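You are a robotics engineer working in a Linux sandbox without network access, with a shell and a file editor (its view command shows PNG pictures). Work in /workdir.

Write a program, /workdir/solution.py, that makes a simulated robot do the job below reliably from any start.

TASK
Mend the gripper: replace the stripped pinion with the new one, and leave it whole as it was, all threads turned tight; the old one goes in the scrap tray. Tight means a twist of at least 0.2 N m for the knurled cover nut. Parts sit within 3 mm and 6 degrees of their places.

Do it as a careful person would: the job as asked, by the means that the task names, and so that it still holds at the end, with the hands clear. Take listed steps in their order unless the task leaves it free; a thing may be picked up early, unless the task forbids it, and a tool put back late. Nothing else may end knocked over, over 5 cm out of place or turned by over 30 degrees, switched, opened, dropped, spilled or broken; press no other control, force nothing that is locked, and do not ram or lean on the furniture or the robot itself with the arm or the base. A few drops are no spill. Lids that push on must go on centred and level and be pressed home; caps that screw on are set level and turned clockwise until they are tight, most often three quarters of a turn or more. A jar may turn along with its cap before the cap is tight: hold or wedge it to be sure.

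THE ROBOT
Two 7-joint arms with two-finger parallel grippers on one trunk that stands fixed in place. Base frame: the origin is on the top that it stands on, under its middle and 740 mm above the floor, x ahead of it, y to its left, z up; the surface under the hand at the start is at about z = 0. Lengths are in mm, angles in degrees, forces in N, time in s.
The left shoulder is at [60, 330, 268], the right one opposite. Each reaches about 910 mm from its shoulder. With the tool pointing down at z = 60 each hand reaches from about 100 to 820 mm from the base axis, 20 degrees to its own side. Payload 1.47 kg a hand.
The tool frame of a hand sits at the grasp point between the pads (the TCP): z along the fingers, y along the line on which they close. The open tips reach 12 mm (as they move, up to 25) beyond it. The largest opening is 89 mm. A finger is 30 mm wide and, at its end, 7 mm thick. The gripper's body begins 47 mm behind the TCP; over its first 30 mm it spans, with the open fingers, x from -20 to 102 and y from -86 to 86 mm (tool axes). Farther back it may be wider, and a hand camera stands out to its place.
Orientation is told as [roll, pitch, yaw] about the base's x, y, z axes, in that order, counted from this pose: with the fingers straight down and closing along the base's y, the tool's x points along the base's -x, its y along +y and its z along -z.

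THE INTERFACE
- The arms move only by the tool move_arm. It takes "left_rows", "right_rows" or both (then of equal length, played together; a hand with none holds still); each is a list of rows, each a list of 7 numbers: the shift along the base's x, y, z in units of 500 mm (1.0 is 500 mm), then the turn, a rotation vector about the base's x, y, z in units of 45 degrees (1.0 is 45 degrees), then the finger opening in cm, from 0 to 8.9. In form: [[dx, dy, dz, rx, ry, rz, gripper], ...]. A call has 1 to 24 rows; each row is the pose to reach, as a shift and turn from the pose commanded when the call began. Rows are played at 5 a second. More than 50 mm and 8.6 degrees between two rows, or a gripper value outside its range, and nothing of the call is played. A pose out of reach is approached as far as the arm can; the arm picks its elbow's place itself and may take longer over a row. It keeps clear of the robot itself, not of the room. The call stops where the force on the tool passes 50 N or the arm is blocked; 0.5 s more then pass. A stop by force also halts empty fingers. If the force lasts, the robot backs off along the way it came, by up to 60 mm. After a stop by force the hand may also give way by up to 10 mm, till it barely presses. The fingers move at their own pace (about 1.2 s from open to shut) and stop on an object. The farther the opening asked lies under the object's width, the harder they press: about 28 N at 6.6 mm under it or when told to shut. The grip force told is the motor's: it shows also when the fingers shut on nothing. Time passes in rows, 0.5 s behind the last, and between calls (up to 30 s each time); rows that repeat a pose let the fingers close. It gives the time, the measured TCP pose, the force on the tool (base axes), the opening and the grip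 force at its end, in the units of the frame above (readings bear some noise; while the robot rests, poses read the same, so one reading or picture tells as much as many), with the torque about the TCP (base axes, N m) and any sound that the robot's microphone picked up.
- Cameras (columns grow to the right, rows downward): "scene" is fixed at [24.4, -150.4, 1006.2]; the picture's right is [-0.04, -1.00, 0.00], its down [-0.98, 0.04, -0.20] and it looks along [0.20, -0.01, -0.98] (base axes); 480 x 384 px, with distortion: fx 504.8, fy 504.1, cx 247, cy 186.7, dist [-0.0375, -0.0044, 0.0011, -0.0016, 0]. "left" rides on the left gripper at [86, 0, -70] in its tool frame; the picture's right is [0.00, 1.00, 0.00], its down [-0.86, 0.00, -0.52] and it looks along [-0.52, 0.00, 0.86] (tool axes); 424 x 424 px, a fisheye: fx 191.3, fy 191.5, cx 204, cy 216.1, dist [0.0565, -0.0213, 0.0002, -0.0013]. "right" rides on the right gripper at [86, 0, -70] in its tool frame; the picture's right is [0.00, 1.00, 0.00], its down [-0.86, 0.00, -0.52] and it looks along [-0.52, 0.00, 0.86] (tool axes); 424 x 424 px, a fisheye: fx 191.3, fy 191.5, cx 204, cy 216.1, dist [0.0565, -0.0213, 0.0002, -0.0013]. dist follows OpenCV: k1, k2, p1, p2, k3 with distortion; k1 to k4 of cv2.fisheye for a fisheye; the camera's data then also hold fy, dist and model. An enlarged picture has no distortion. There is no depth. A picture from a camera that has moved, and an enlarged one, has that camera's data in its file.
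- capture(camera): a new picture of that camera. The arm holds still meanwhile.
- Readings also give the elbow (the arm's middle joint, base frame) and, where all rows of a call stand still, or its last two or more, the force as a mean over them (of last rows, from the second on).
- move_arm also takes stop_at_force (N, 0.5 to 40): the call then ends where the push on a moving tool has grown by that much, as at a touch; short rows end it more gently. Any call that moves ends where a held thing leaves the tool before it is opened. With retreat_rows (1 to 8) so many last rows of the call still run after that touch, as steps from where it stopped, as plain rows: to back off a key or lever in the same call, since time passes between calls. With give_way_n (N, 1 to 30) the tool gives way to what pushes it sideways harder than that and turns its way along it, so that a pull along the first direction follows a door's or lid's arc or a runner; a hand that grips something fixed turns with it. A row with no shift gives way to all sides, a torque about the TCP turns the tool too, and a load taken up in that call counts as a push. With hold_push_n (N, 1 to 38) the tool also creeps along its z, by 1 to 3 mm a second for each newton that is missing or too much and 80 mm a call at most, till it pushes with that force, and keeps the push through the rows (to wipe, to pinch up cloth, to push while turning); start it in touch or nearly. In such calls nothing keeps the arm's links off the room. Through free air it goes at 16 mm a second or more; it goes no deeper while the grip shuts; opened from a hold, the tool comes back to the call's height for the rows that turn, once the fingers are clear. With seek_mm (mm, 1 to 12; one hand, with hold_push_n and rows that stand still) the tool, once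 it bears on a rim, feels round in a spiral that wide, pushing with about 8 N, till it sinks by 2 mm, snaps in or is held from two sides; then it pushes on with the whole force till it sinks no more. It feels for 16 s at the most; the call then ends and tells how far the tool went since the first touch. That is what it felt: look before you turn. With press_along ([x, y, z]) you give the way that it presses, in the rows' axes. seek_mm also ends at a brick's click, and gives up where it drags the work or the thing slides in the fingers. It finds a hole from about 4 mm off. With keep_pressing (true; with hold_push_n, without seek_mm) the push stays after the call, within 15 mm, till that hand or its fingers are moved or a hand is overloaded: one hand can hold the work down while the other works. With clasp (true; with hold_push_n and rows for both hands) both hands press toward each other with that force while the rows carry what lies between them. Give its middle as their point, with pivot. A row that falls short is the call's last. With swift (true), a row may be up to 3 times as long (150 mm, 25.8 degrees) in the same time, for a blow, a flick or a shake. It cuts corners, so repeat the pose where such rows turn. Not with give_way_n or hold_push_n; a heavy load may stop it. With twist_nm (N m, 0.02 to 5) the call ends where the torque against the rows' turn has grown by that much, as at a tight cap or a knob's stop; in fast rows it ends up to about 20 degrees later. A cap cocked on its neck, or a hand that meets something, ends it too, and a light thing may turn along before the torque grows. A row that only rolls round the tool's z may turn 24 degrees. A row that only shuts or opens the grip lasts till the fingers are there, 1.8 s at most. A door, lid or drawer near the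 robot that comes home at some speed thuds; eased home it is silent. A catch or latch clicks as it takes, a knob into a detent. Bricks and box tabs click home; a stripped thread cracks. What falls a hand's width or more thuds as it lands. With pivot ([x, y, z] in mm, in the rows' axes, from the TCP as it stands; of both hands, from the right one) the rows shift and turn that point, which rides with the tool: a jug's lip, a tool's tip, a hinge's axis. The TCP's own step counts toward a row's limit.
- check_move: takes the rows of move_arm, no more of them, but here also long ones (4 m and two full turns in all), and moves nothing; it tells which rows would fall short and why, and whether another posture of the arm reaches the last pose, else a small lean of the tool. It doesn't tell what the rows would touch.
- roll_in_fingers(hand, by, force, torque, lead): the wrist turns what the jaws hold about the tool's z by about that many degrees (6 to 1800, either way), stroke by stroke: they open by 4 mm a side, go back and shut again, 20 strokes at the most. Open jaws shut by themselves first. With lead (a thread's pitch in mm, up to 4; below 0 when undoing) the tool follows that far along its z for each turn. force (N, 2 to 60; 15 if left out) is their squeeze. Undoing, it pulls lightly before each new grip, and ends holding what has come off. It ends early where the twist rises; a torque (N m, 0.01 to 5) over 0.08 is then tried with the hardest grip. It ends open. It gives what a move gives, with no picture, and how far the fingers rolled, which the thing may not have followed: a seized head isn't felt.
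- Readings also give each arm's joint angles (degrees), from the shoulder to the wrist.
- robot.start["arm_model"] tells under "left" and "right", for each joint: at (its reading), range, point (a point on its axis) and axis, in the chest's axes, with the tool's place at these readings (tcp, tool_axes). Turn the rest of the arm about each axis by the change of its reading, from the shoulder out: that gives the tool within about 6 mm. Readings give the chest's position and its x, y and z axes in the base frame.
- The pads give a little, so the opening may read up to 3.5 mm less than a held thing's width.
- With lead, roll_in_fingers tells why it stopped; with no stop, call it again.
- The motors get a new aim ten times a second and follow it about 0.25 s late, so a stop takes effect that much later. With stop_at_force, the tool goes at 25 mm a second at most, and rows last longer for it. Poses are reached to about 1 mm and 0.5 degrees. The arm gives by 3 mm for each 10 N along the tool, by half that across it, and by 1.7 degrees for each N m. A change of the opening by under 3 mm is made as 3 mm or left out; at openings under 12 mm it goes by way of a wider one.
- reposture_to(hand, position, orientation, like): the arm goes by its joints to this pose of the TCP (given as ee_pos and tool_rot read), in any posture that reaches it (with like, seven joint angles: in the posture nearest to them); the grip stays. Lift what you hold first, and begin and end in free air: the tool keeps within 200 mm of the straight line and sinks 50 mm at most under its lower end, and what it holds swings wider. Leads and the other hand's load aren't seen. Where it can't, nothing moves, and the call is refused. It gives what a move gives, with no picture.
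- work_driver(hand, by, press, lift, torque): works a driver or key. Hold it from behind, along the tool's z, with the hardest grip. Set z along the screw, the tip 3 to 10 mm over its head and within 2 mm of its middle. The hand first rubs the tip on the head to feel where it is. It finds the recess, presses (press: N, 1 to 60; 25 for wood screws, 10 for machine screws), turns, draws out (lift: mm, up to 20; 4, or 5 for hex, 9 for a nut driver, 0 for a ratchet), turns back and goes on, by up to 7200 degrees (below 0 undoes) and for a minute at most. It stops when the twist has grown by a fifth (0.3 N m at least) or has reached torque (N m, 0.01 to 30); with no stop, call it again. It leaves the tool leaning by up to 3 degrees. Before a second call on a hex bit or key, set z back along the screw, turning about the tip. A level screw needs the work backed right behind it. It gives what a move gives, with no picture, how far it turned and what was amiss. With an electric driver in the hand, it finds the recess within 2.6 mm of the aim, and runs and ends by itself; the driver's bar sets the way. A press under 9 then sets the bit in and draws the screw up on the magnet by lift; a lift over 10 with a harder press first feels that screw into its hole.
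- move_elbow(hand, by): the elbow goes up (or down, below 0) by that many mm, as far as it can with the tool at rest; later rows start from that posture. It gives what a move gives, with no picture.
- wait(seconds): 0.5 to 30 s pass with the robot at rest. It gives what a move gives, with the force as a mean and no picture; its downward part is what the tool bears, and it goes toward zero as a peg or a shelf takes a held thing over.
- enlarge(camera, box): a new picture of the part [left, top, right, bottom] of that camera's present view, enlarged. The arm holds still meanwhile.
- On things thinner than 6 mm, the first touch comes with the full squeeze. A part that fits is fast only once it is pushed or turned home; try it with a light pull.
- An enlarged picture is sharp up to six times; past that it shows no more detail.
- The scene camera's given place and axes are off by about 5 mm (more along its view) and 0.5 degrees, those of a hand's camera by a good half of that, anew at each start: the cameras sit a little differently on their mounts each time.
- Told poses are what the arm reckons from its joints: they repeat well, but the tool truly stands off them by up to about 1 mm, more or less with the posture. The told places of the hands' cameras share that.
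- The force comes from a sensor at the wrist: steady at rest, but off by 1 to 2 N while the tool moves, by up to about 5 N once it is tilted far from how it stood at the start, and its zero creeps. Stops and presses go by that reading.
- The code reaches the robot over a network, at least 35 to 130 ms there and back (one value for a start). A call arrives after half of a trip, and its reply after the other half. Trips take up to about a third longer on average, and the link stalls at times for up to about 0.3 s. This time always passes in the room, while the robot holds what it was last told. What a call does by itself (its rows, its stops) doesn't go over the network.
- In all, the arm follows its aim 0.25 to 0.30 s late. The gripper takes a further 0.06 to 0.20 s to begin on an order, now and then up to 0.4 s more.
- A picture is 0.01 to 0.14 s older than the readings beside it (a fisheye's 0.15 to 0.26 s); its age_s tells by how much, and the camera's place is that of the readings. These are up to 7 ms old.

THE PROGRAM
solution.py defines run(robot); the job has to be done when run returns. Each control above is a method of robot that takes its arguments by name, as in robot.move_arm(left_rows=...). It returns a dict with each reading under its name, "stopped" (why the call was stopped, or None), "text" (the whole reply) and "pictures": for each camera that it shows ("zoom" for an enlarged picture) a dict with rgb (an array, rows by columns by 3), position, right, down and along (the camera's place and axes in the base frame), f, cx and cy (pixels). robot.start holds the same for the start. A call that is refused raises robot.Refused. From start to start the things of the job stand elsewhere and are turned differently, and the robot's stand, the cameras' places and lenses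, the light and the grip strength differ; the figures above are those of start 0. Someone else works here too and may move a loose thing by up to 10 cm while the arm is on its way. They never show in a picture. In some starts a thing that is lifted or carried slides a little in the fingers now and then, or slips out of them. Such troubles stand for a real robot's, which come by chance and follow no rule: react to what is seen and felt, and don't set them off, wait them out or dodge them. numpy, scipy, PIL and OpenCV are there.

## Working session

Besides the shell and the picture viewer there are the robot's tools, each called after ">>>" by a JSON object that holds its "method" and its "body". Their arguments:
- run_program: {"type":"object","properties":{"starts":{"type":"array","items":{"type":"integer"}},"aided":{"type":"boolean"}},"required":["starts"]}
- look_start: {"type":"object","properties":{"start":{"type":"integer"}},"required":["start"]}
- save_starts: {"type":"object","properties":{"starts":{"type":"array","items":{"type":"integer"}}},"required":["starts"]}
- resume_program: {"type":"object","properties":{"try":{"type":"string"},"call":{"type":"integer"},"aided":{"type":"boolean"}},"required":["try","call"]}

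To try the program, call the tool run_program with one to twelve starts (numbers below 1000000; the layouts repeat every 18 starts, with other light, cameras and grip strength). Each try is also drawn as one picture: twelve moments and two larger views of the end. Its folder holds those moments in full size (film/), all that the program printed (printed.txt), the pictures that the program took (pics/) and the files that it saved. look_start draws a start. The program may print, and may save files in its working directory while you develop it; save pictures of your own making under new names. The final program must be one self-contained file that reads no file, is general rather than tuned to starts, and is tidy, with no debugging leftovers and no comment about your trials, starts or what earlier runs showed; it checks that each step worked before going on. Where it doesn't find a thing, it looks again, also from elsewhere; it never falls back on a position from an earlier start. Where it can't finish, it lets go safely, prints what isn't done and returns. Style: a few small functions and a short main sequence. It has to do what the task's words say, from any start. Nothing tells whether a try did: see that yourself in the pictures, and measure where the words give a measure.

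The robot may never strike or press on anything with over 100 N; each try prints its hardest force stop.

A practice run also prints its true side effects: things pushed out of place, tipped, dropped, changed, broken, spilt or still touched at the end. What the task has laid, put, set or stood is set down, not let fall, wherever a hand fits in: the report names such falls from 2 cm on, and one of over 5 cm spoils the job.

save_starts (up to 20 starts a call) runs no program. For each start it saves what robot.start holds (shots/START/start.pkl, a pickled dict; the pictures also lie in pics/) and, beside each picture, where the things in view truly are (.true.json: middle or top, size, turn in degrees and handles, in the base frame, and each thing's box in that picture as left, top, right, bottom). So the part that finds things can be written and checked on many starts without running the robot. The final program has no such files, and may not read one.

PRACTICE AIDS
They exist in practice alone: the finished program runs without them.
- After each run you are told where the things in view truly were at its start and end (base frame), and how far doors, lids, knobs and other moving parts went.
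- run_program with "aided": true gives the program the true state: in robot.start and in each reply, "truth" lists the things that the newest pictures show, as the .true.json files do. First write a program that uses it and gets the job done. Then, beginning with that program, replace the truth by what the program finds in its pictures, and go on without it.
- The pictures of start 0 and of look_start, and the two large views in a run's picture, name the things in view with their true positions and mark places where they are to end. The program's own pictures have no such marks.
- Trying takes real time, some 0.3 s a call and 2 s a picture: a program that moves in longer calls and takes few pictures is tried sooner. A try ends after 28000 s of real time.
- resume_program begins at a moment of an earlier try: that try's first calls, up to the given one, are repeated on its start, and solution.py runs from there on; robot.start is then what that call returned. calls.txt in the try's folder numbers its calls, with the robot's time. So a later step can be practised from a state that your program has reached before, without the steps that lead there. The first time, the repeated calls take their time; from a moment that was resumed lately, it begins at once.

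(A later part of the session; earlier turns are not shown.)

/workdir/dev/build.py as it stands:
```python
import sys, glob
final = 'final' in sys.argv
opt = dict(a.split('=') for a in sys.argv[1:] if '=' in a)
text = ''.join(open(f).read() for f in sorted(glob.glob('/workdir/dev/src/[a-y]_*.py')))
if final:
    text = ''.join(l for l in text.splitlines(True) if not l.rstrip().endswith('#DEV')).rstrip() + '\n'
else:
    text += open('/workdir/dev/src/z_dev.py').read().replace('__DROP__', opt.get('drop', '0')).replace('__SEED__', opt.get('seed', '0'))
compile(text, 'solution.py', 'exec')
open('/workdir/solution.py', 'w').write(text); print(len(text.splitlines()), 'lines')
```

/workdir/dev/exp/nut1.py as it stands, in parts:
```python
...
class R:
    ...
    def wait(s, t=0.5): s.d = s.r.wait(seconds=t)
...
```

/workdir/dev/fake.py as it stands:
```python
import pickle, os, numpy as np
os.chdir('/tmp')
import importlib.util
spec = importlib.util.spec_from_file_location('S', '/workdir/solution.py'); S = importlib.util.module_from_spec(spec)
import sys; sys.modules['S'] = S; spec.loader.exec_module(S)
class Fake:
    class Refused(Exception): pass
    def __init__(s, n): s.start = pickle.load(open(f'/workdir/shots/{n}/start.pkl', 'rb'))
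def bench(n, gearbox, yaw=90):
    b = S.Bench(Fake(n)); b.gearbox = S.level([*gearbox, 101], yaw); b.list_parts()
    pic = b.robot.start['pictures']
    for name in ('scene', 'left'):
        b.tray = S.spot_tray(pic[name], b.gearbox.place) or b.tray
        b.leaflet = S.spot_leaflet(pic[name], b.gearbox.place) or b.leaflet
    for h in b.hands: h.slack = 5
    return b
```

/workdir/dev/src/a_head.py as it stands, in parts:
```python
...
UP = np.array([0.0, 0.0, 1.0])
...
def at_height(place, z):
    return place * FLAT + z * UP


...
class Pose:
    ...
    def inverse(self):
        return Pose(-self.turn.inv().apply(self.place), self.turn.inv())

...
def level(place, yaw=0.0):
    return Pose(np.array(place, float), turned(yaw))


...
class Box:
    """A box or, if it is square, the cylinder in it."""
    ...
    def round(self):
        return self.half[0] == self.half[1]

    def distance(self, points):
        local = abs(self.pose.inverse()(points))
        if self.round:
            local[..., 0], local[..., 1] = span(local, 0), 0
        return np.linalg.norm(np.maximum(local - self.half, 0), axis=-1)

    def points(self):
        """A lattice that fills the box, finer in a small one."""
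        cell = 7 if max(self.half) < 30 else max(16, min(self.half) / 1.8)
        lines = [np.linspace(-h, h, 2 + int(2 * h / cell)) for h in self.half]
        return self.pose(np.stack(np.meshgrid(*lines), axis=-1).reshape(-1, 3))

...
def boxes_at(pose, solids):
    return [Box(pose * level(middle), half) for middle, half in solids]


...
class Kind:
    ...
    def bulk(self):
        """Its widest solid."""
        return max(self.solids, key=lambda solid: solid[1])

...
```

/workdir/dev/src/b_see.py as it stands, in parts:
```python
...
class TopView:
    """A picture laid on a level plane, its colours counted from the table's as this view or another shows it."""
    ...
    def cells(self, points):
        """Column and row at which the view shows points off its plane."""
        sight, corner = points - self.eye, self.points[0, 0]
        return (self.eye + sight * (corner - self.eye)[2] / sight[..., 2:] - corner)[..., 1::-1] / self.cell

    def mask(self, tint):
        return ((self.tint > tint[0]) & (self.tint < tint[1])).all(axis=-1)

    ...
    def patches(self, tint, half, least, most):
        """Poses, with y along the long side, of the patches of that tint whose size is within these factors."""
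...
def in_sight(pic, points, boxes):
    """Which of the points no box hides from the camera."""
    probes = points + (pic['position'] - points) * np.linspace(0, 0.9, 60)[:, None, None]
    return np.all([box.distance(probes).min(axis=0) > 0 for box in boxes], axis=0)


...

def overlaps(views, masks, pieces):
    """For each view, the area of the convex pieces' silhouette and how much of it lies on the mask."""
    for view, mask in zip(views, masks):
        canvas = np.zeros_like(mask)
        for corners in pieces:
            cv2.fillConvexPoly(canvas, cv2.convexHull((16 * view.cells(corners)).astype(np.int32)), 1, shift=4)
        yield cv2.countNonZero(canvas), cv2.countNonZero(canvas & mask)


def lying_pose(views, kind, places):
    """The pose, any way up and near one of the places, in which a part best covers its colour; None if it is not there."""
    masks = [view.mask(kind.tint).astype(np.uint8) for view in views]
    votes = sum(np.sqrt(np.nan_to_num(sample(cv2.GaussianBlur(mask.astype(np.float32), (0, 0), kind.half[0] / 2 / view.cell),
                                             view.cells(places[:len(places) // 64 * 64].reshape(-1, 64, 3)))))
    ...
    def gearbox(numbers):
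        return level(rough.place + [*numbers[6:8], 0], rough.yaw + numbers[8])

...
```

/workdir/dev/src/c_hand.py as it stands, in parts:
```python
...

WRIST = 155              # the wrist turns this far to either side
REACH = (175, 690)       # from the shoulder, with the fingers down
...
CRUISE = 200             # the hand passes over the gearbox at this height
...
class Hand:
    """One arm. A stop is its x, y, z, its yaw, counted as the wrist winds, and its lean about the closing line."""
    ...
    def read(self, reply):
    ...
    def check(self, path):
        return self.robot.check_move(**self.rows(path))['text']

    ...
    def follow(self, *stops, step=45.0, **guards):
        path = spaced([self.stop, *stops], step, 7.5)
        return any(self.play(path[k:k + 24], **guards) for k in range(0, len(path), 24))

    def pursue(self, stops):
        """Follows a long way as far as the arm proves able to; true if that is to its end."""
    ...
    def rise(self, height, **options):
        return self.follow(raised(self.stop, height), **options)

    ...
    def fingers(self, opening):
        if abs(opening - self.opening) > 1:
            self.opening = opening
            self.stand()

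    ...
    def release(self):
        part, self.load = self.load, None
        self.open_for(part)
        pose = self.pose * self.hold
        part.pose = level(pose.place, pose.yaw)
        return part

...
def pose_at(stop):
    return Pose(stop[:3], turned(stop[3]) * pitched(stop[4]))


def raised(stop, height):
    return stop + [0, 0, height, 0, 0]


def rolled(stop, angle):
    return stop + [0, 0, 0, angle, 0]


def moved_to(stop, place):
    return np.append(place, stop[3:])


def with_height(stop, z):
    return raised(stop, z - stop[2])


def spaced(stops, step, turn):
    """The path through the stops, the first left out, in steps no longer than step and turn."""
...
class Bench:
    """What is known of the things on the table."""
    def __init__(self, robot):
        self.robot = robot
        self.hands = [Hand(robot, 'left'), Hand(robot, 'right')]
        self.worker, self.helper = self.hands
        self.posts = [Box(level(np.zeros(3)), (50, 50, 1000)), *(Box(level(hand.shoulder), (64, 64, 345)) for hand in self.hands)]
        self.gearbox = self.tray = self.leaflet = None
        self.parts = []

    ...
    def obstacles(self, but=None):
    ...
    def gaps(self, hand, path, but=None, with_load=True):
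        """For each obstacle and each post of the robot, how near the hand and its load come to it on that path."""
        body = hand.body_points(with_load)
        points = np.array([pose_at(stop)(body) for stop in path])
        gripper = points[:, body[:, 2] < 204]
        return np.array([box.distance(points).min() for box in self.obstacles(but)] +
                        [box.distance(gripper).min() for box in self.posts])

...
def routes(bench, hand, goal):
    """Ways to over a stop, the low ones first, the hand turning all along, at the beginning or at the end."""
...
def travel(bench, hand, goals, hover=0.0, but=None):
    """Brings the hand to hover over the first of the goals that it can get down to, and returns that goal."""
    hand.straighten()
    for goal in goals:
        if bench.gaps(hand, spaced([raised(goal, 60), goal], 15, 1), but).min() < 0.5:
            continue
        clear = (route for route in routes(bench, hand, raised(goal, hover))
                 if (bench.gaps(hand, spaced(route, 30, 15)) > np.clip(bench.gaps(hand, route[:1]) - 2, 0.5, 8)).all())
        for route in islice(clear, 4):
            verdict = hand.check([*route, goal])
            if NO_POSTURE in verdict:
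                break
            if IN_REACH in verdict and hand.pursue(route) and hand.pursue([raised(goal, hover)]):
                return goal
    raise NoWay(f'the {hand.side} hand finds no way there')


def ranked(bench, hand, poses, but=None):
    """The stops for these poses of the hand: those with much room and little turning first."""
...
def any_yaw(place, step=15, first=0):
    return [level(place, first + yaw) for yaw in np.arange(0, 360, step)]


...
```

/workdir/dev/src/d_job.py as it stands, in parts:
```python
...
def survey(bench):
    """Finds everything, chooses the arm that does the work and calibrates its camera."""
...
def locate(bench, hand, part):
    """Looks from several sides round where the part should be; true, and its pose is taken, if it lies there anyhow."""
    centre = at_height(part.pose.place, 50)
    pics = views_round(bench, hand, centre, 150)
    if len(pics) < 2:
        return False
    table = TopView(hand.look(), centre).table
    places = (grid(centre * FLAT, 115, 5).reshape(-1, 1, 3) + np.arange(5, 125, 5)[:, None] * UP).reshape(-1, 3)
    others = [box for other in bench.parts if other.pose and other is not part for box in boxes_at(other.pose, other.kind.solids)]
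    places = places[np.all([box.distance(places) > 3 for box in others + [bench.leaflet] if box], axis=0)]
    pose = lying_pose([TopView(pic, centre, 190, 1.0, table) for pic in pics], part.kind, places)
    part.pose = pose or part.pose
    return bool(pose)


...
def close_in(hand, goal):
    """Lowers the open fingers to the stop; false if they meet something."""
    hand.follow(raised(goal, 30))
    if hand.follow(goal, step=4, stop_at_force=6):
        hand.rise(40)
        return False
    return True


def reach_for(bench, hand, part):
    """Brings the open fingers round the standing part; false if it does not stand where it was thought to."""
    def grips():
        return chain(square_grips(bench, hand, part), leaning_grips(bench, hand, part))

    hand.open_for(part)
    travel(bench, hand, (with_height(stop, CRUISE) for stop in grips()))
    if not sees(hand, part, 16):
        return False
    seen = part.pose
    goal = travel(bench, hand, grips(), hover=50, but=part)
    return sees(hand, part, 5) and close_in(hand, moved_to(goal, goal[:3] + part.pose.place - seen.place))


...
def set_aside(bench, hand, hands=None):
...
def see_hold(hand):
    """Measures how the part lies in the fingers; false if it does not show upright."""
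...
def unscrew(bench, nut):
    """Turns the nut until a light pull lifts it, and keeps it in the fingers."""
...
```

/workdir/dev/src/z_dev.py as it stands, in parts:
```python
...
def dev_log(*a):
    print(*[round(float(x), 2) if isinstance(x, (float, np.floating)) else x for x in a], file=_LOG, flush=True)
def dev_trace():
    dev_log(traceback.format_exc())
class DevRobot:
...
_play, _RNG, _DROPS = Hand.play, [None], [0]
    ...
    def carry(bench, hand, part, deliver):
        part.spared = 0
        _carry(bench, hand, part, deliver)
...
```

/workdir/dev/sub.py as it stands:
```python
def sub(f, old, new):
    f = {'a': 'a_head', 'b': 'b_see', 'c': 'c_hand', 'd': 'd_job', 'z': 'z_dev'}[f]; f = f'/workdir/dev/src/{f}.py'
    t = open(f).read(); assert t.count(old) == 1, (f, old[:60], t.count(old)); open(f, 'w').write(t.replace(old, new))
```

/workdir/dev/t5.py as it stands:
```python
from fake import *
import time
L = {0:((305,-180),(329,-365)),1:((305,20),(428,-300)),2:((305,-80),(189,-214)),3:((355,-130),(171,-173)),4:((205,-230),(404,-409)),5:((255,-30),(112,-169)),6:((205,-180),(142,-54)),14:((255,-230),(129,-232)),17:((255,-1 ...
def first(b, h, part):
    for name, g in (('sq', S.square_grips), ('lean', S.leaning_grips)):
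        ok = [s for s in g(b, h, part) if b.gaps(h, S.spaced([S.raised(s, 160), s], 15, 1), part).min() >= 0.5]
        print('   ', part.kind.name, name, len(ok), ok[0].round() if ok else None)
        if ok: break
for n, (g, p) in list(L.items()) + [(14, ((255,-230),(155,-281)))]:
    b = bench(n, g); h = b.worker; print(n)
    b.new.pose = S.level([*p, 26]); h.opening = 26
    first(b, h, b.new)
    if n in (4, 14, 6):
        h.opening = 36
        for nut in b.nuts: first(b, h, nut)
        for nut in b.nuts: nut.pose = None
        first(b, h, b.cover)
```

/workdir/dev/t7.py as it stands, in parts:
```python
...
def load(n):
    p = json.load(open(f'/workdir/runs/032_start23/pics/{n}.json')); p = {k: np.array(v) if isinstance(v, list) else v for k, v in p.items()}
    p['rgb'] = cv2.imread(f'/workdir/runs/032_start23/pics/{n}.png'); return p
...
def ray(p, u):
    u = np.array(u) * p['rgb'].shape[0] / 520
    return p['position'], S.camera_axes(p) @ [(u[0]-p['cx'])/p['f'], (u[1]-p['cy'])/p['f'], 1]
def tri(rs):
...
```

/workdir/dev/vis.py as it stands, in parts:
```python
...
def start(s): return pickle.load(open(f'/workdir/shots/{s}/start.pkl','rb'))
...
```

View /tmp/m2.png

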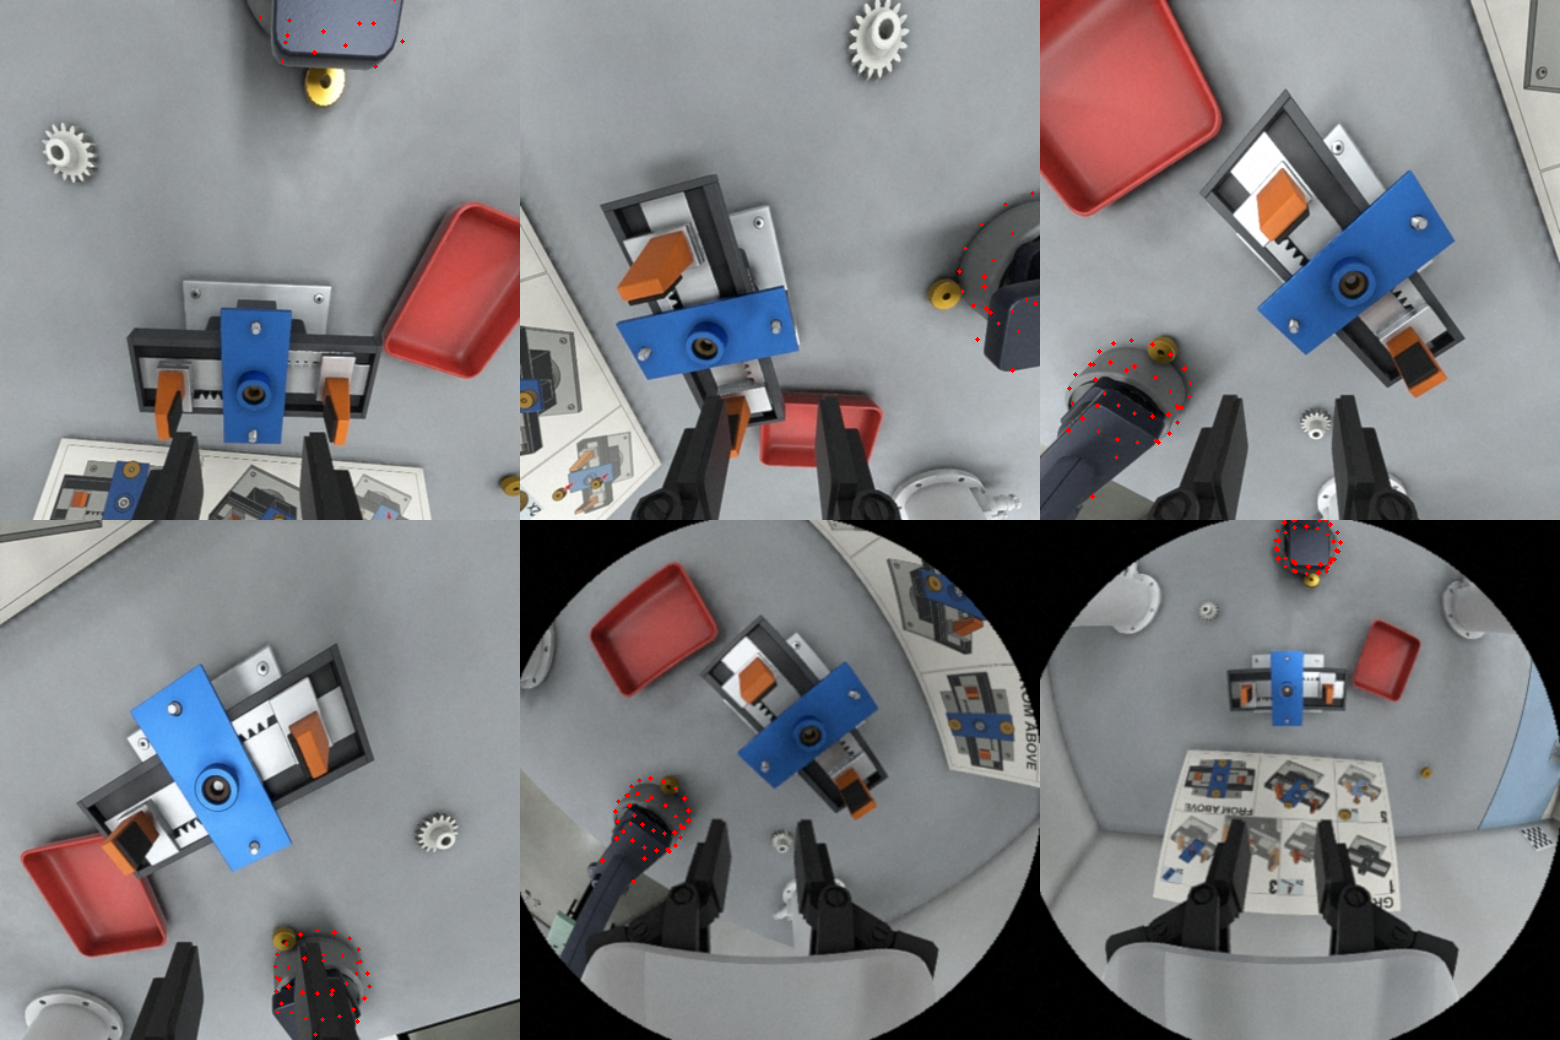

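```bash
cd /workdir/dev; cat > t8.py <<'E'
from fake import *
import glob
np.set_printoptions(precision=1, suppress=True, linewidth=200)
for run, n, g in (('032_start23', 5, (255,-30)), ('032_start32', 14, (255,-230))):
    b = bench(n, g)
    for f in sorted(glob.glob(f'/workdir/runs/{run}/wide*.pkl'))[2:]:
        pic = pickle.load(open(f, 'rb'))['left']
        kind = S.NUT
        view = S.TopView(pic, S.at_height(b.gearbox.place, kind.height + kind.bulk[0][2]))
        ps = view.patches(kind.tint, kind.half, 0.4, 1.8)
        hiders = [box for box in b.obstacles(but=b.nuts[0]) + b.posts if box is not b.tray]
        print(f[-8:], pic['position'], [(p.place[:2], [i for i, h in enumerate(hiders) if not S.in_sight(pic, p.place[None], [h])[0]]) for p in ps if p.place[0] < 150])
E
python3 t8.py
```

```text
0238.pkl [265.7  33.6 270.6] [(array([58., 10.]), [])]
0247.pkl [207.6 -29.1 450. ] [(array([66.,  6.]), [])]
0254.pkl [ 206.6 -199.3  450.2] [(array([66.,  7.]), [])]
0263.pkl [ 271.4 -199.6  451.3] [(array([65.2,  7.6]), [])]
0271.pkl [357.8 141.  449.9] []
0279.pkl [108.  -29.8 450.8] []
0167.pkl [ 250.  -178.3  451.1] [(array([ 33.8, -43.4]), [])]
0181.pkl [ 249.4 -348.2  400.5] [(array([ 36., -40.]), [])]
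0191.pkl [250.1  -8.2 400.6] [(array([ 34., -47.]), [])]
0200.pkl [314.2  -7.1 450.8] []
0207.pkl [ 149.  -178.5  450.1] [(array([ 36.5, -43.5]), [])]
```

```bash
cd /workdir/dev; cat > e4.py <<'E'
from sub import sub
sub('c', '''        self.posts = [Box(level(np.zeros(3)), (50, 50, 1000)), *(Box(level(hand.shoulder), (64, 64, 345)) for hand in self.hands)]
''', '''        self.posts = boxes_at(level(np.zeros(3)), MAST_SOLIDS + [(hand.shoulder, ARM_BASE_HALF) for hand in self.hands])
''')
sub('c', '''WRIST = 155 ''', '''MAST_SOLIDS = [((0, 0, 0), (52, 52, 75)), ((25, 0, 95), (53, 27, 22)), ((-20, 0, 0), (45, 45, 1000))]
ARM_BASE_HALF = (64, 64, 345)
WRIST = 155 ''')
sub('c', '''def rolled(stop, angle):''', '''def backed(stop, distance):
    return moved_to(stop, pose_at(stop)(distance * UP))


def rolled(stop, angle):''')
sub('c', '''        if bench.gaps(hand, spaced([raised(goal, 60), goal], 15, 1), but).min() < 0.5:
            continue
        clear = (route for route in routes(bench, hand, raised(goal, hover))
''', '''        near = backed(goal, hover)
        if bench.gaps(hand, spaced([raised(near, 60), near, goal], 15, 1), but).min() < 0.5:
            continue
        clear = (route for route in routes(bench, hand, near)
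''')
sub('c', '''            verdict = hand.check([*route, goal])
''', '''            verdict = hand.check([*route, near, goal])
''')
sub('c', "hand.pursue([raised(goal, hover)])", "hand.pursue([near])")
sub('d', "    hand.follow(raised(goal, 30))\n    if hand.follow(goal, step=4, stop_at_force=6):\n        hand.rise(40)\n", "    hand.follow(backed(goal, 30))\n    if hand.follow(goal, step=4, stop_at_force=6):\n        hand.follow(backed(goal, 50))\n")
sub('d', "travel(bench, hand, (with_height(stop, CRUISE) for stop in grips()))", "travel(bench, hand, (with_height(backed(stop, 50), CRUISE) for stop in grips()))")
sub('b', '''def overlaps(views, masks, pieces):
    """For each view, the area of the convex pieces' silhouette and how much of it lies on the mask."""
    for view, mask in zip(views, masks):
        canvas = np.zeros_like(mask)
        for corners in pieces:
            cv2.fillConvexPoly(canvas, cv2.convexHull((16 * view.cells(corners)).astype(np.int32)), 1, shift=4)
        yield cv2.countNonZero(canvas), cv2.countNonZero(canvas & mask)


def lying_pose(views, kind, places):
    """The pose, any way up and near one of the places, in which a part best covers its colour; None if it is not there."""
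    masks = [view.mask(kind.tint).astype(np.uint8) for view in views]
''', '''def overlaps(views, masks, pieces):
    """For each view, the area of the convex pieces' silhouette and how much of it lies on the mask."""
    for view, mask in zip(views, masks):
        silhouette = view.silhouette(pieces)
        yield cv2.countNonZero(silhouette), cv2.countNonZero(silhouette & mask)


def lying_pose(views, kind, places, others):
    """The pose, any way up and near one of the places, in which a part best covers its colour; None if it is not there."""
    masks = [view.mask(kind.tint) & ~view.silhouette([box.corners() for box in others]) for view in views]
''')
sub('b', '''    def mask(self, tint):''', '''    def silhouette(self, pieces):
        """The mask of convex pieces, each given by its corners."""
        canvas = np.zeros(self.points.shape[:2], np.uint8)
        for corners in pieces:
            cv2.fillConvexPoly(canvas, cv2.convexHull((16 * self.cells(corners)).astype(np.int32)), 1, shift=4)
        return canvas

    def mask(self, tint):''')
sub('d', '''    others = [box for other in bench.parts if other.pose and other is not part for box in boxes_at(other.pose, other.kind.solids)]
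    places = places[np.all([box.distance(places) > 3 for box in others + [bench.leaflet] if box], axis=0)]
    pose = lying_pose([TopView(pic, centre, 190, 1.0, table) for pic in pics], part.kind, places)
''', '''    places = places[np.all([box.distance(places) > 3 for box in bench.posts + [bench.leaflet] if box], axis=0)]
    others = [Box(box.pose, np.add(box.half, 1.5)) for other in bench.parts if other.pose and other not in (part, bench.cover)
              for box in boxes_at(other.pose, other.kind.solids) if part is not bench.cover]
    pose = lying_pose([TopView(pic, centre, 190, 1.0, table) for pic in pics], part.kind, places, others)
''')
E
python3 e4.py; cat >> src/z_dev.py <<'E'

DEV_TORTURE = __TORTURE__
if DEV_TORTURE:
    DEV_LIMIT = 4000
    _ARMED = [None]
    def torture_play(self, path, **guards):
        if _ARMED[0] is not None and self.load and not guards:
            steps = np.cumsum(np.linalg.norm(np.diff(np.array([self.stop, *path])[:, :3], axis=0), axis=1))
            if steps[-1] < _ARMED[0]:
                _ARMED[0] -= steps[-1]
            else:
                k = int((steps < _ARMED[0]).sum()); _ARMED[0] = None
                rows = self.rows(path[:k + 4]); key = self.side + '_rows'
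                rows[key] += [list(rows[key][-1])]
                for row in rows[key][k:]: row[6] = (self.width + 8) / 10
                dev_log('DEVDROP', self.load.kind.name, path[k])
                self.robot.move_arm(**rows)
                return self.read(self.robot.move_arm(**{key: [[0] * 7] * 2}))
        return _play(self, path, **guards)
    Hand.play = torture_play
    def torture(bench, part):
        hand, rng = bench.worker, np.random.default_rng(int(bench.robot.start['pictures']['left']['rgb'].sum()) + __SEED__ + bench.parts.index(part))
        def throw(bench, hand):
            seats = any_yaw(part.seat.place, max(part.kind.period, 15), part.seat.yaw)
            travel(bench, hand, [raised(s, part.kind.entry + 16) for s in ranked(bench, hand, [seat * hand.hold.inverse() for seat in seats])])
            _ARMED[0] = rng.uniform(0, 110)
            try: set_aside(bench, hand)
            except Slipped: pass
            _ARMED[0] = None
            return True
        try:
            carry(bench, hand, part, set_aside if hand.load is not part else lambda b, h: True) if part is bench.new else None
            for k in range(DEV_TORTURE):
                carry(bench, hand, part, throw)
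                t0 = bench.robot.wait(seconds=0.5)['t']
                carry(bench, hand, part, set_aside if k == DEV_TORTURE - 1 else lambda b, h: see_hold(h) or set_aside(b, h) and False)
                dev_log('RESULT ok', part.kind.name, round(bench.robot.wait(seconds=0.5)['t'] - t0))
        except (Trouble, bench.robot.Refused) as trouble:
            dev_trace(); dev_log('RESULT failed', part.kind.name, trouble); print('failed', part.kind.name, trouble)
            if hand.load: hand.release()
            hand.fingers(min(hand.width + 10, 89)); hand.follow(with_height(hand.stop, max(hand.stop[2], CRUISE)), stop_at_force=10)
            return False
        return True
    def run(robot):
        bench = Bench(DevRobot(robot)); survey(bench)
        for nut in bench.nuts:
            try: unscrew(bench, nut)
            except Slipped: pass
            torture(bench, nut)
        if torture(bench, bench.cover):
            torture(bench, bench.old); torture(bench, bench.new)
E
sed -i "s/.replace('__SEED__', opt.get('seed', '0'))/.replace('__SEED__', opt.get('seed', '0')).replace('__TORTURE__', opt.get('torture', '0'))/" build.py; python3 build.py torture=3 seed=1; python3 t5.py | head -30
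```

```text
1544 lines
0
    new pinion sq 81 [ 329. -365.   38.  105.   -0.]
1
    new pinion sq 82 [ 428. -300.   38.  120.   -0.]
2
    new pinion sq 70 [ 189. -214.   38.   98.   -0.]
3
    new pinion sq 84 [ 171. -173.   38.   98.   -0.]
4
    new pinion sq 50 [ 399. -412.   38.   30.   -0.]
    nut sq 20 [ 158. -230.  116.  188.   -0.]
    nut sq 36 [ 252. -230.  116.   -0.   -0.]
    cover sq 24 [ 205. -230.  113.   90.   -0.]
5
    new pinion sq 66 [ 112. -169.   38.   30.   -0.]
6
    new pinion sq 8 [142. -54.  38. 172.  -0.]
    nut sq 36 [ 158. -180.  116.   -0.   -0.]
    nut sq 35 [ 252. -180.  116.   -0.   -0.]
    cover sq 24 [ 205. -180.  113.   90.   -0.]
14
    new pinion sq 0 None
    new pinion lean 19 [ 129. -232.   41.    0.   20.]
    nut sq 35 [ 208. -230.  116.  180.   -0.]
    nut sq 35 [ 302. -230.  116.   -0.   -0.]
    cover sq 25 [ 255. -230.  113.   90.   -0.]
17
    new pinion sq 64 [ 116. -142.   38.   45.   -0.]
14
    new pinion sq 0 None
```

>>> {"method": "run_program", "body": {"starts": [25,28], "aided": true}}

```text
start 25: the program ran to its end; ended at 1230 s after 1345 calls; force stops 0; side effects: none; picture: runs/033_start25/film.png
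truly, at the start (base frame, mm): gripper jaw middle [248.0, -2.0, 105.0], turned -90.0 degrees; gripper jaw middle [262.0, -58.0, 105.0], turned 90.0 degrees; new pinion middle [348.0, -253.0, 13.0], turned 173.0 degrees; gear cover middle [255.0, -30.0, 91.0], turned -90.0 degrees; knurled cover nut middle [208.0, -30.0, 93.0], turned -90.0 degrees; knurled cover nut middle [302.0, -30.0, 93.0], turned -90.0 degrees; stripped pinion middle [255.0, -30.0, 83.0], turned -90.0 degrees; scrap top [299.0, 114.0, 4.0], turned -169.0 degrees; leaflet middle [519.0, 53.0, 133.0], turned -92.0 degrees; scrap tray middle [299.0, 114.0, 14.0], turned -169.0 degrees
truly, at the end (base frame, mm): gripper jaw middle [248.0, -2.0, 105.0], turned -90.0 degrees; gripper jaw middle [262.0, -58.0, 105.0], turned 90.0 degrees; new pinion middle [348.0, -253.0, 13.0], turned 173.0 degrees; gear cover middle [58.0, -91.0, 16.0], turned -122.0 degrees; knurled cover nut middle [135.0, -49.0, 8.0], turned 68.0 degrees; knurled cover nut middle [498.0, -591.0, 13.0], turned 25.0 degrees; stripped pinion middle [255.0, -30.0, 83.0], turned -90.0 degrees; scrap top [299.0, 114.0, 4.0], turned -169.0 degrees; scrap tray middle [299.0, 114.0, 14.0], turned -169.0 degrees
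failed nut the nut could not be picked up
failed nut the nut could not be picked up
failed cover the cover could not be picked up

start 28: the program ran to its end; ended at 876 s after 788 calls; force stops 0; side effects: gr nut1 on the floor; picture: runs/033_start28/film.png
truly, at the start (base frame, mm): gripper jaw middle [283.0, -74.0, 105.0], turned -45.0 degrees; gripper jaw middle [333.0, -103.0, 105.0], turned 135.0 degrees; new pinion middle [289.0, -204.0, 13.0], turned -40.0 degrees; gear cover middle [308.0, -88.0, 91.0], turned -45.0 degrees; knurled cover nut middle [274.0, -122.0, 93.0], turned -45.0 degrees; knurled cover nut middle [341.0, -55.0, 93.0], turned -45.0 degrees; stripped pinion middle [308.0, -88.0, 83.0], turned -45.0 degrees; scrap top [174.0, 135.0, 4.0], turned -22.0 degrees; leaflet middle [552.0, 27.0, 133.0], turned -40.0 degrees; scrap tray middle [174.0, 135.0, 14.0], turned -22.0 degrees
truly, at the end (base frame, mm): gripper jaw middle [283.0, -74.0, 105.0], turned -45.0 degrees; gripper jaw middle [333.0, -103.0, 105.0], turned 135.0 degrees; new pinion middle [289.0, -204.0, 13.0], turned -40.0 degrees; gear cover middle [304.0, -83.0, 101.0], turned 133.0 degrees; knurled cover nut middle [64.0, -212.0, 8.0], turned -13.0 degrees; stripped pinion middle [307.0, -88.0, 83.0], turned -45.0 degrees; scrap top [174.0, 135.0, 4.0], turned -22.0 degrees; leaflet middle [552.0, 27.0, 133.0], turned -40.0 degrees; scrap tray middle [174.0, 135.0, 14.0], turned -22.0 degrees
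failed nut the nut could not be picked up
failed nut row 1 steps farther than a row can; nothing moved
failed cover the cover could not be picked up
```

```bash
cd /workdir/runs; for d in 033_start25 033_start28; do echo == $d; grep -E 'DEVDROP|RESULT|LYING|FIT|SLIPPED|NOTICED|STOP|stopped in.*held|Error|Refused' $d/log.txt | sed -n '7,$p' | sed -e 's/guess \[[^]]*\] [-0-9.]* //' | cut -c1-190; done
```

```text
== 033_start25
FIT fit006 nut -> [207.44 -29.98 101.  ] 95.56 score 0.61 TRUE [208.0, -30.0] top 101.0 yaw -90.0 tilt 0
DEVDROP nut [171.98 -70.84 123.51 116.23   0.  ]
SLIPPED nut [158.1 -83.5  87.6 114.   -0. ]
FIT fit007 nut -> [171.35 -72.06  15.  ] -149.56 score 0.7 TRUE [171.0, -72.0] top 15.0 yaw 128.0 tilt 0
FIT fit008 nut -> [171.83 -71.84  15.  ] -143.95 score 0.6 TRUE [171.0, -72.0] top 15.0 yaw 128.0 tilt 0
FIT fit009 nut -> [172.47 -71.49  33.68] -143.95 score 0.43 TRUE [171.0, -72.0] top 34.0 yaw 128.0 tilt 1
RESULT ok nut 26
DEVDROP nut [189.48 -51.12 132.52  18.26   0.  ]
SLIPPED nut [175.1 -67.3 101.7  32.3   0. ]
FIT fit010 nut -> [177.78 -57.56  15.  ] -134.79 score 0.04 TRUE [135.0, -49.0] top 15.0 yaw 68.0 tilt 180
LYING lie011 nut centre [135.58 -48.8    2.67] tilt 47.35 axis [-0.71 -0.2   0.68] yaw 113.14 shares [0.44 0.89 0.92 0.95] TRUE [135.0, -49.0] top 15.0 yaw 68.0 tilt 180
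FIT fit012 nut -> [133.48 -50.59  15.  ] 90.01 score 0.54 TRUE [135.0, -49.0] top 15.0 yaw 68.0 tilt 180
FIT fit013 nut -> [132.74 -49.67  15.  ] 89.61 score 0.29 TRUE [135.0, -49.0] top 15.0 yaw 68.0 tilt 180
LYING lie014 nut centre [135.79 -50.32   2.88] tilt 53.43 axis [-0.57  0.56  0.6 ] yaw 42.99 shares [0.49 0.9  0.91 0.94] TRUE [135.0, -49.0] top 15.0 yaw 68.0 tilt 180
FIT fit015 nut -> [134.1  -49.24  15.  ] 179.26 score 0.43 TRUE [135.0, -49.0] top 15.0 yaw 68.0 tilt 180
FIT fit016 nut -> [132.98 -49.72  15.  ] 179.57 score 0.27 TRUE [135.0, -49.0] top 15.0 yaw 68.0 tilt 180
LYING lie017 nut centre [133.53 -48.82   4.47] tilt 127.14 axis [ 0.78 -0.15 -0.6 ] yaw 157.14 shares [0.47 0.87 0.93 0.94] TRUE [135.0, -49.0] top 15.0 yaw 68.0 tilt 180
FIT fit018 nut -> [134.29 -49.24  15.  ] -172.73 score 0.45 TRUE [135.0, -49.0] top 15.0 yaw 68.0 tilt 180
FIT fit019 nut -> [132.67 -50.09  15.  ] -172.74 score 0.35 TRUE [135.0, -49.0] top 15.0 yaw 68.0 tilt 180
LYING lie020 nut centre [134.46 -47.8    5.88] tilt 131.43 axis [ 0.29 -0.69 -0.66] yaw 105.63 shares [0.47 0.88 0.89 0.96] TRUE [135.0, -49.0] top 15.0 yaw 68.0 tilt 180
FIT fit021 nut -> [133.5  -50.48  15.  ] 135.5 score 0.54 TRUE [135.0, -49.0] top 15.0 yaw 68.0 tilt 180
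FIT fit022 nut -> [134.91 -49.14  15.  ] 139.02 score 0.4 TRUE [135.0, -49.0] top 15.0 yaw 68.0 tilt 180
LYING lie023 nut centre [136.15 -50.22   2.15] tilt 54.07 axis [-0.59  0.56  0.59] yaw 86.8 shares [0.49 0.88 0.9  0.93] TRUE [135.0, -49.0] top 15.0 yaw 68.0 tilt 180
RESULT failed nut the nut could not be picked up
FIT fit024 nut -> [301.93 -30.19 101.  ] 90.65 score 0.72 TRUE [302.0, -30.0] top 101.0 yaw -90.0 tilt 0
FIT fit025 nut -> [301.48 -30.13 101.  ] 90.61 score 0.72 TRUE [302.0, -30.0] top 101.0 yaw -90.0 tilt 0
DEVDROP nut [284.92 -50.88 177.53 167.43   0.  ]
SLIPPED nut [254.4 -82.  186.3 157.5  -0. ]
FIT fit026 nut -> [262.39 -94.81  15.  ] -119.74 score 0.17 TRUE [135.0, -49.0] top 15.0 yaw 68.0 tilt 180
LYING lie027 nut centre [133.91 -47.28  13.75] tilt 60.97 axis [-0.75  0.44  0.49] yaw -158.37 shares [0.   0.15 0.23 0.28] TRUE [135.0, -49.0] top 15.0 yaw 68.0 tilt 180
FIT fit028 nut -> [405.7   27.71  15.  ] -177.11 score 0.51 TRUE [406.0, 28.0] top 15.0 yaw -69.0 tilt 180
FIT fit029 nut -> [406.04  27.76  15.  ] -179.13 score 0.36 TRUE [406.0, 28.0] top 15.0 yaw -69.0 tilt 180
LYING lie030 nut centre [406.    28.4    1.64] tilt 10.96 axis [-0.07 -0.18  0.98] yaw -34.14 shares [0.84 0.93 0.94 0.96] TRUE [406.0, 28.0] top 15.0 yaw -69.0 tilt 180
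FIT fit031 nut -> [405.83  27.26  15.  ] -34.52 score 0.53 TRUE [406.0, 28.0] top 15.0 yaw -69.0 tilt 180
FIT fit032 nut -> [403.8   27.79  15.  ] -28.2 score 0.36 TRUE [406.0, 28.0] top 15.0 yaw -69.0 tilt 180
FIT fit033 nut -> [ 114.11 -168.25   15.  ] 95.98 score 0.48 TRUE [113.0, -168.0] top 15.0 yaw -105.0 tilt 180
FIT fit034 nut -> [ 112.93 -168.45   15.  ] 96.46 score 0.44 TRUE [113.0, -168.0] top 15.0 yaw -105.0 tilt 180
FIT fit035 nut -> [ 111.39 -169.13   15.  ] 97.03 score 0.36 TRUE [113.0, -168.0] top 15.0 yaw -105.0 tilt 180
LYING lie036 nut centre [ 112.45 -167.97    0.63] tilt 9.11 axis [0.15 0.06 0.99] yaw -31.74 shares [0.84 0.89 0.93 0.94] TRUE [113.0, -168.0] top 15.0 yaw -105.0 tilt 180
FIT fit037 nut -> [ 113.35 -168.45   15.  ] -31.96 score 0.5 TRUE [113.0, -168.0] top 15.0 yaw -105.0 tilt 180
FIT fit038 nut -> [ 113.1  -167.79   15.  ] -31.51 score 0.4 TRUE [113.0, -168.0] top 15.0 yaw -105.0 tilt 180
FIT fit039 nut -> [ 106.98 -159.57   15.  ] -127.89 score 0.04 TRUE [82.0, -167.0] top 15.0 yaw -110.0 tilt 0
FIT fit040 nut -> [ 105.61 -173.     15.  ] -127.34 score 0.02 TRUE [82.0, -167.0] top 15.0 yaw -110.0 tilt 0
LYING lie041 nut centre [  80.95 -167.2     9.81] tilt 164.99 axis [-0.18  0.19 -0.97] yaw 46.83 shares [0.84 0.85 0.97 0.97] TRUE [82.0, -167.0] top 15.0 yaw -110.0 tilt 0
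FIT fit042 nut -> [  81.25 -166.9    15.  ] 46.32 score 0.71 TRUE [82.0, -167.0] top 15.0 yaw -110.0 tilt 0
FIT fit043 nut -> [  80.8  -166.64   15.  ] 46.75 score 0.72 TRUE [82.0, -167.0] top 15.0 yaw -110.0 tilt 0
FIT fit044 nut -> [  81.42 -166.79   35.58] 46.75 score 0.57 TRUE [81.0, -167.0] top 34.0 yaw -110.0 tilt 0
RESULT ok nut 354
DEVDROP nut [285.31 -51.09 175.92  -3.34   0.  ]
SLIPPED nut [255.3 -81.5 185.    3.7  -0. ]
FIT fit045 nut -> [261.54 -95.41  15.  ] -77.76 score 0.16 TRUE [285.0, -50.0] top 101.0 yaw 127.0 tilt 0
LYING lie046 nut centre [286.62 -50.36  94.44] tilt 61.05 axis [-0.85  0.19  0.48] yaw -103.63 shares [0.8  0.8  0.87 0.9 ] TRUE [285.0, -50.0] top 101.0 yaw 127.0 tilt 0
RESULT failed nut the nut could not be picked up
FIT fit047 cover -> [255.   -29.88 101.  ] 89.84 score 0.68 TRUE [255.0, -30.0] top 101.0 yaw -90.0 tilt 0
FIT fit048 cover -> [254.79 -29.78 101.  ] 90.42 score 0.63 TRUE [255.0, -30.0] top 101.0 yaw -90.0 tilt 0
DEVDROP cover [204.87 -96.23 189.   132.54   0.  ]
SLIPPED cover [ 177.4 -122.5  188.3  128.7    0. ]
FIT fit049 cover -> [ 188.3  -114.35   20.  ] 81.48 score 0.06 TRUE [56.0, -91.0] top 41.0 yaw -119.0 tilt 128
LYING lie050 cover centre [ 53.72 -91.11  12.9 ] tilt 123.02 axis [-0.39 -0.74 -0.54] yaw 57.84 shares [0.84 0.89 0.92 0.95] TRUE [56.0, -91.0] top 41.0 yaw -119.0 tilt 128
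RESULT failed cover the cover could not be picked up
== 033_start28
FIT fit006 nut -> [340.58 -55.39 101.  ] -45.29 score 0.71 TRUE [341.0, -55.0] top 101.0 yaw -45.0 tilt 0
DEVDROP nut [ 240.19 -115.08  141.52  206.79    0.  ]
SLIPPED nut [ 213.1 -125.7   96.7  203.4   -0. ]
FIT fit007 nut -> [ 217.12 -109.42   15.  ] -78.49 score 0.03 TRUE [274.0, -122.0] top 101.0 yaw -45.0 tilt 0
LYING lie008 nut centre [ 108.89 -229.81   -5.97] tilt 69.79 axis [-0.26 -0.9   0.35] yaw -167.35 shares [0. 0. 0. 0.] TRUE [274.0, -122.0] top 101.0 yaw -45.0 tilt 0
NOTICED new pinion [ 286.58 -205.67   26.  ] [ 351.18 -262.47   26.  ]
NOTICED new pinion [ 351.18 -262.47   26.  ] [ 288.38 -206.27   26.  ]
RESULT failed nut the nut could not be picked up
FIT fit009 nut -> [ 274.49 -121.66  101.  ] -42.69 score 0.55 TRUE [274.0, -122.0] top 101.0 yaw -45.0 tilt 0
FIT fit010 nut -> [ 274.7  -121.56  101.  ] -41.13 score 0.55 TRUE [274.0, -122.0] top 101.0 yaw -45.0 tilt 0
DEVDROP nut [ 208.03 -147.47   87.53  182.34    0.  ]
SLIPPED nut [ 183.  -155.2   68.9  166.1    0. ]
FIT fit011 nut -> [ 199.37 -148.57   15.  ] -104.87 score 0.11 TRUE [209.0, -149.0] top 15.0 yaw -115.0 tilt 0
LYING lie012 nut centre [ 208.45 -151.22   10.31] tilt 66.1 axis [0.09 0.91 0.41] yaw 121.98 shares [0.87 0.9  0.92 0.93] TRUE [209.0, -149.0] top 15.0 yaw -115.0 tilt 0
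Refused: row 1 steps farther than a row can; nothing moved
RESULT failed nut row 1 steps farther than a row can; nothing moved
FIT fit013 cover -> [307.62 -88.32 101.  ] -45.66 score 0.69 TRUE [308.0, -88.0] top 101.0 yaw -45.0 tilt 0
FIT fit014 cover -> [307.27 -88.25 101.  ] -45.34 score 0.67 TRUE [308.0, -88.0] top 101.0 yaw -45.0 tilt 0
DEVDROP cover [258.17 -87.09 188.94 134.25   0.  ]
SLIPPED cover [223.4 -80.5 189.2 134.5   0. ]
FIT fit015 cover -> [238.24 -84.65  20.  ] -56.5 score 0.09 TRUE [136.0, -100.0] top 20.0 yaw 90.0 tilt 0
LYING lie016 cover centre [ 135.13 -100.1    -7.05] tilt 179.55 axis [ 0.01  0.   -1.  ] yaw -90.04 shares [0.93 0.93 0.93 0.97] TRUE [136.0, -100.0] top 20.0 yaw 90.0 tilt 0
FIT fit017 cover -> [ 136.25 -100.58   20.  ] -90.73 score 0.72 TRUE [136.0, -100.0] top 20.0 yaw 90.0 tilt 0
FIT fit018 cover -> [136.22 -99.83  20.  ] -90.72 score 0.57 TRUE [136.0, -100.0] top 20.0 yaw 90.0 tilt 0
FIT fit019 cover -> [136.9  -99.97  52.46] -90.73 score 0.72 TRUE [137.0, -100.0] top 52.0 yaw 90.0 tilt 1
RESULT ok cover 71
DEVDROP cover [233.64 -82.97 187.84 168.5    0.  ]
SLIPPED cover [199.3 -75.6 187.3 163.2  -0. ]
FIT fit020 cover -> [197.61 -83.13  20.  ] -51.51 score 0.09 TRUE [143.0, -81.0] top 20.0 yaw -105.0 tilt 0
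LYING lie021 cover centre [142.   -80.84   7.28] tilt 0.02 axis [ 0. -0.  1.] yaw -104.93 shares [0.92 0.92 0.94 0.95] TRUE [143.0, -81.0] top 20.0 yaw -105.0 tilt 0
FIT fit022 cover -> [143.2  -81.33  20.  ] -104.79 score 0.79 TRUE [143.0, -81.0] top 20.0 yaw -105.0 tilt 0
FIT fit023 cover -> [142.46 -81.15  20.  ] -104.74 score 0.7 TRUE [143.0, -81.0] top 20.0 yaw -105.0 tilt 0
FIT fit024 cover -> [141.56 -80.84  51.8 ] -104.81 score 0.68 TRUE [142.0, -81.0] top 51.0 yaw -105.0 tilt 0
RESULT ok cover 63
DEVDROP cover [301.44 -87.97 160.9  134.71   0.  ]
SLIPPED cover [270.9 -86.9 188.1 134.7  -0. ]
FIT fit025 cover -> [269.7  -70.66  20.  ] 132.26 score 0.15 TRUE [304.0, -84.0] top 122.0 yaw 133.0 tilt 27
LYING lie026 cover centre [304.06 -82.81  99.97] tilt 30.76 axis [-0.32  0.4   0.86] yaw 133.89 shares [0.93 0.94 0.96 0.97] TRUE [304.0, -84.0] top 122.0 yaw 133.0 tilt 27
NOTICED new pinion [ 288.38 -206.27   26.  ] [ 357.21 -246.84   26.  ]
NOTICED new pinion [ 357.21 -246.84   26.  ] [ 287.58 -206.67   26.  ]
RESULT failed cover the cover could not be picked up
```

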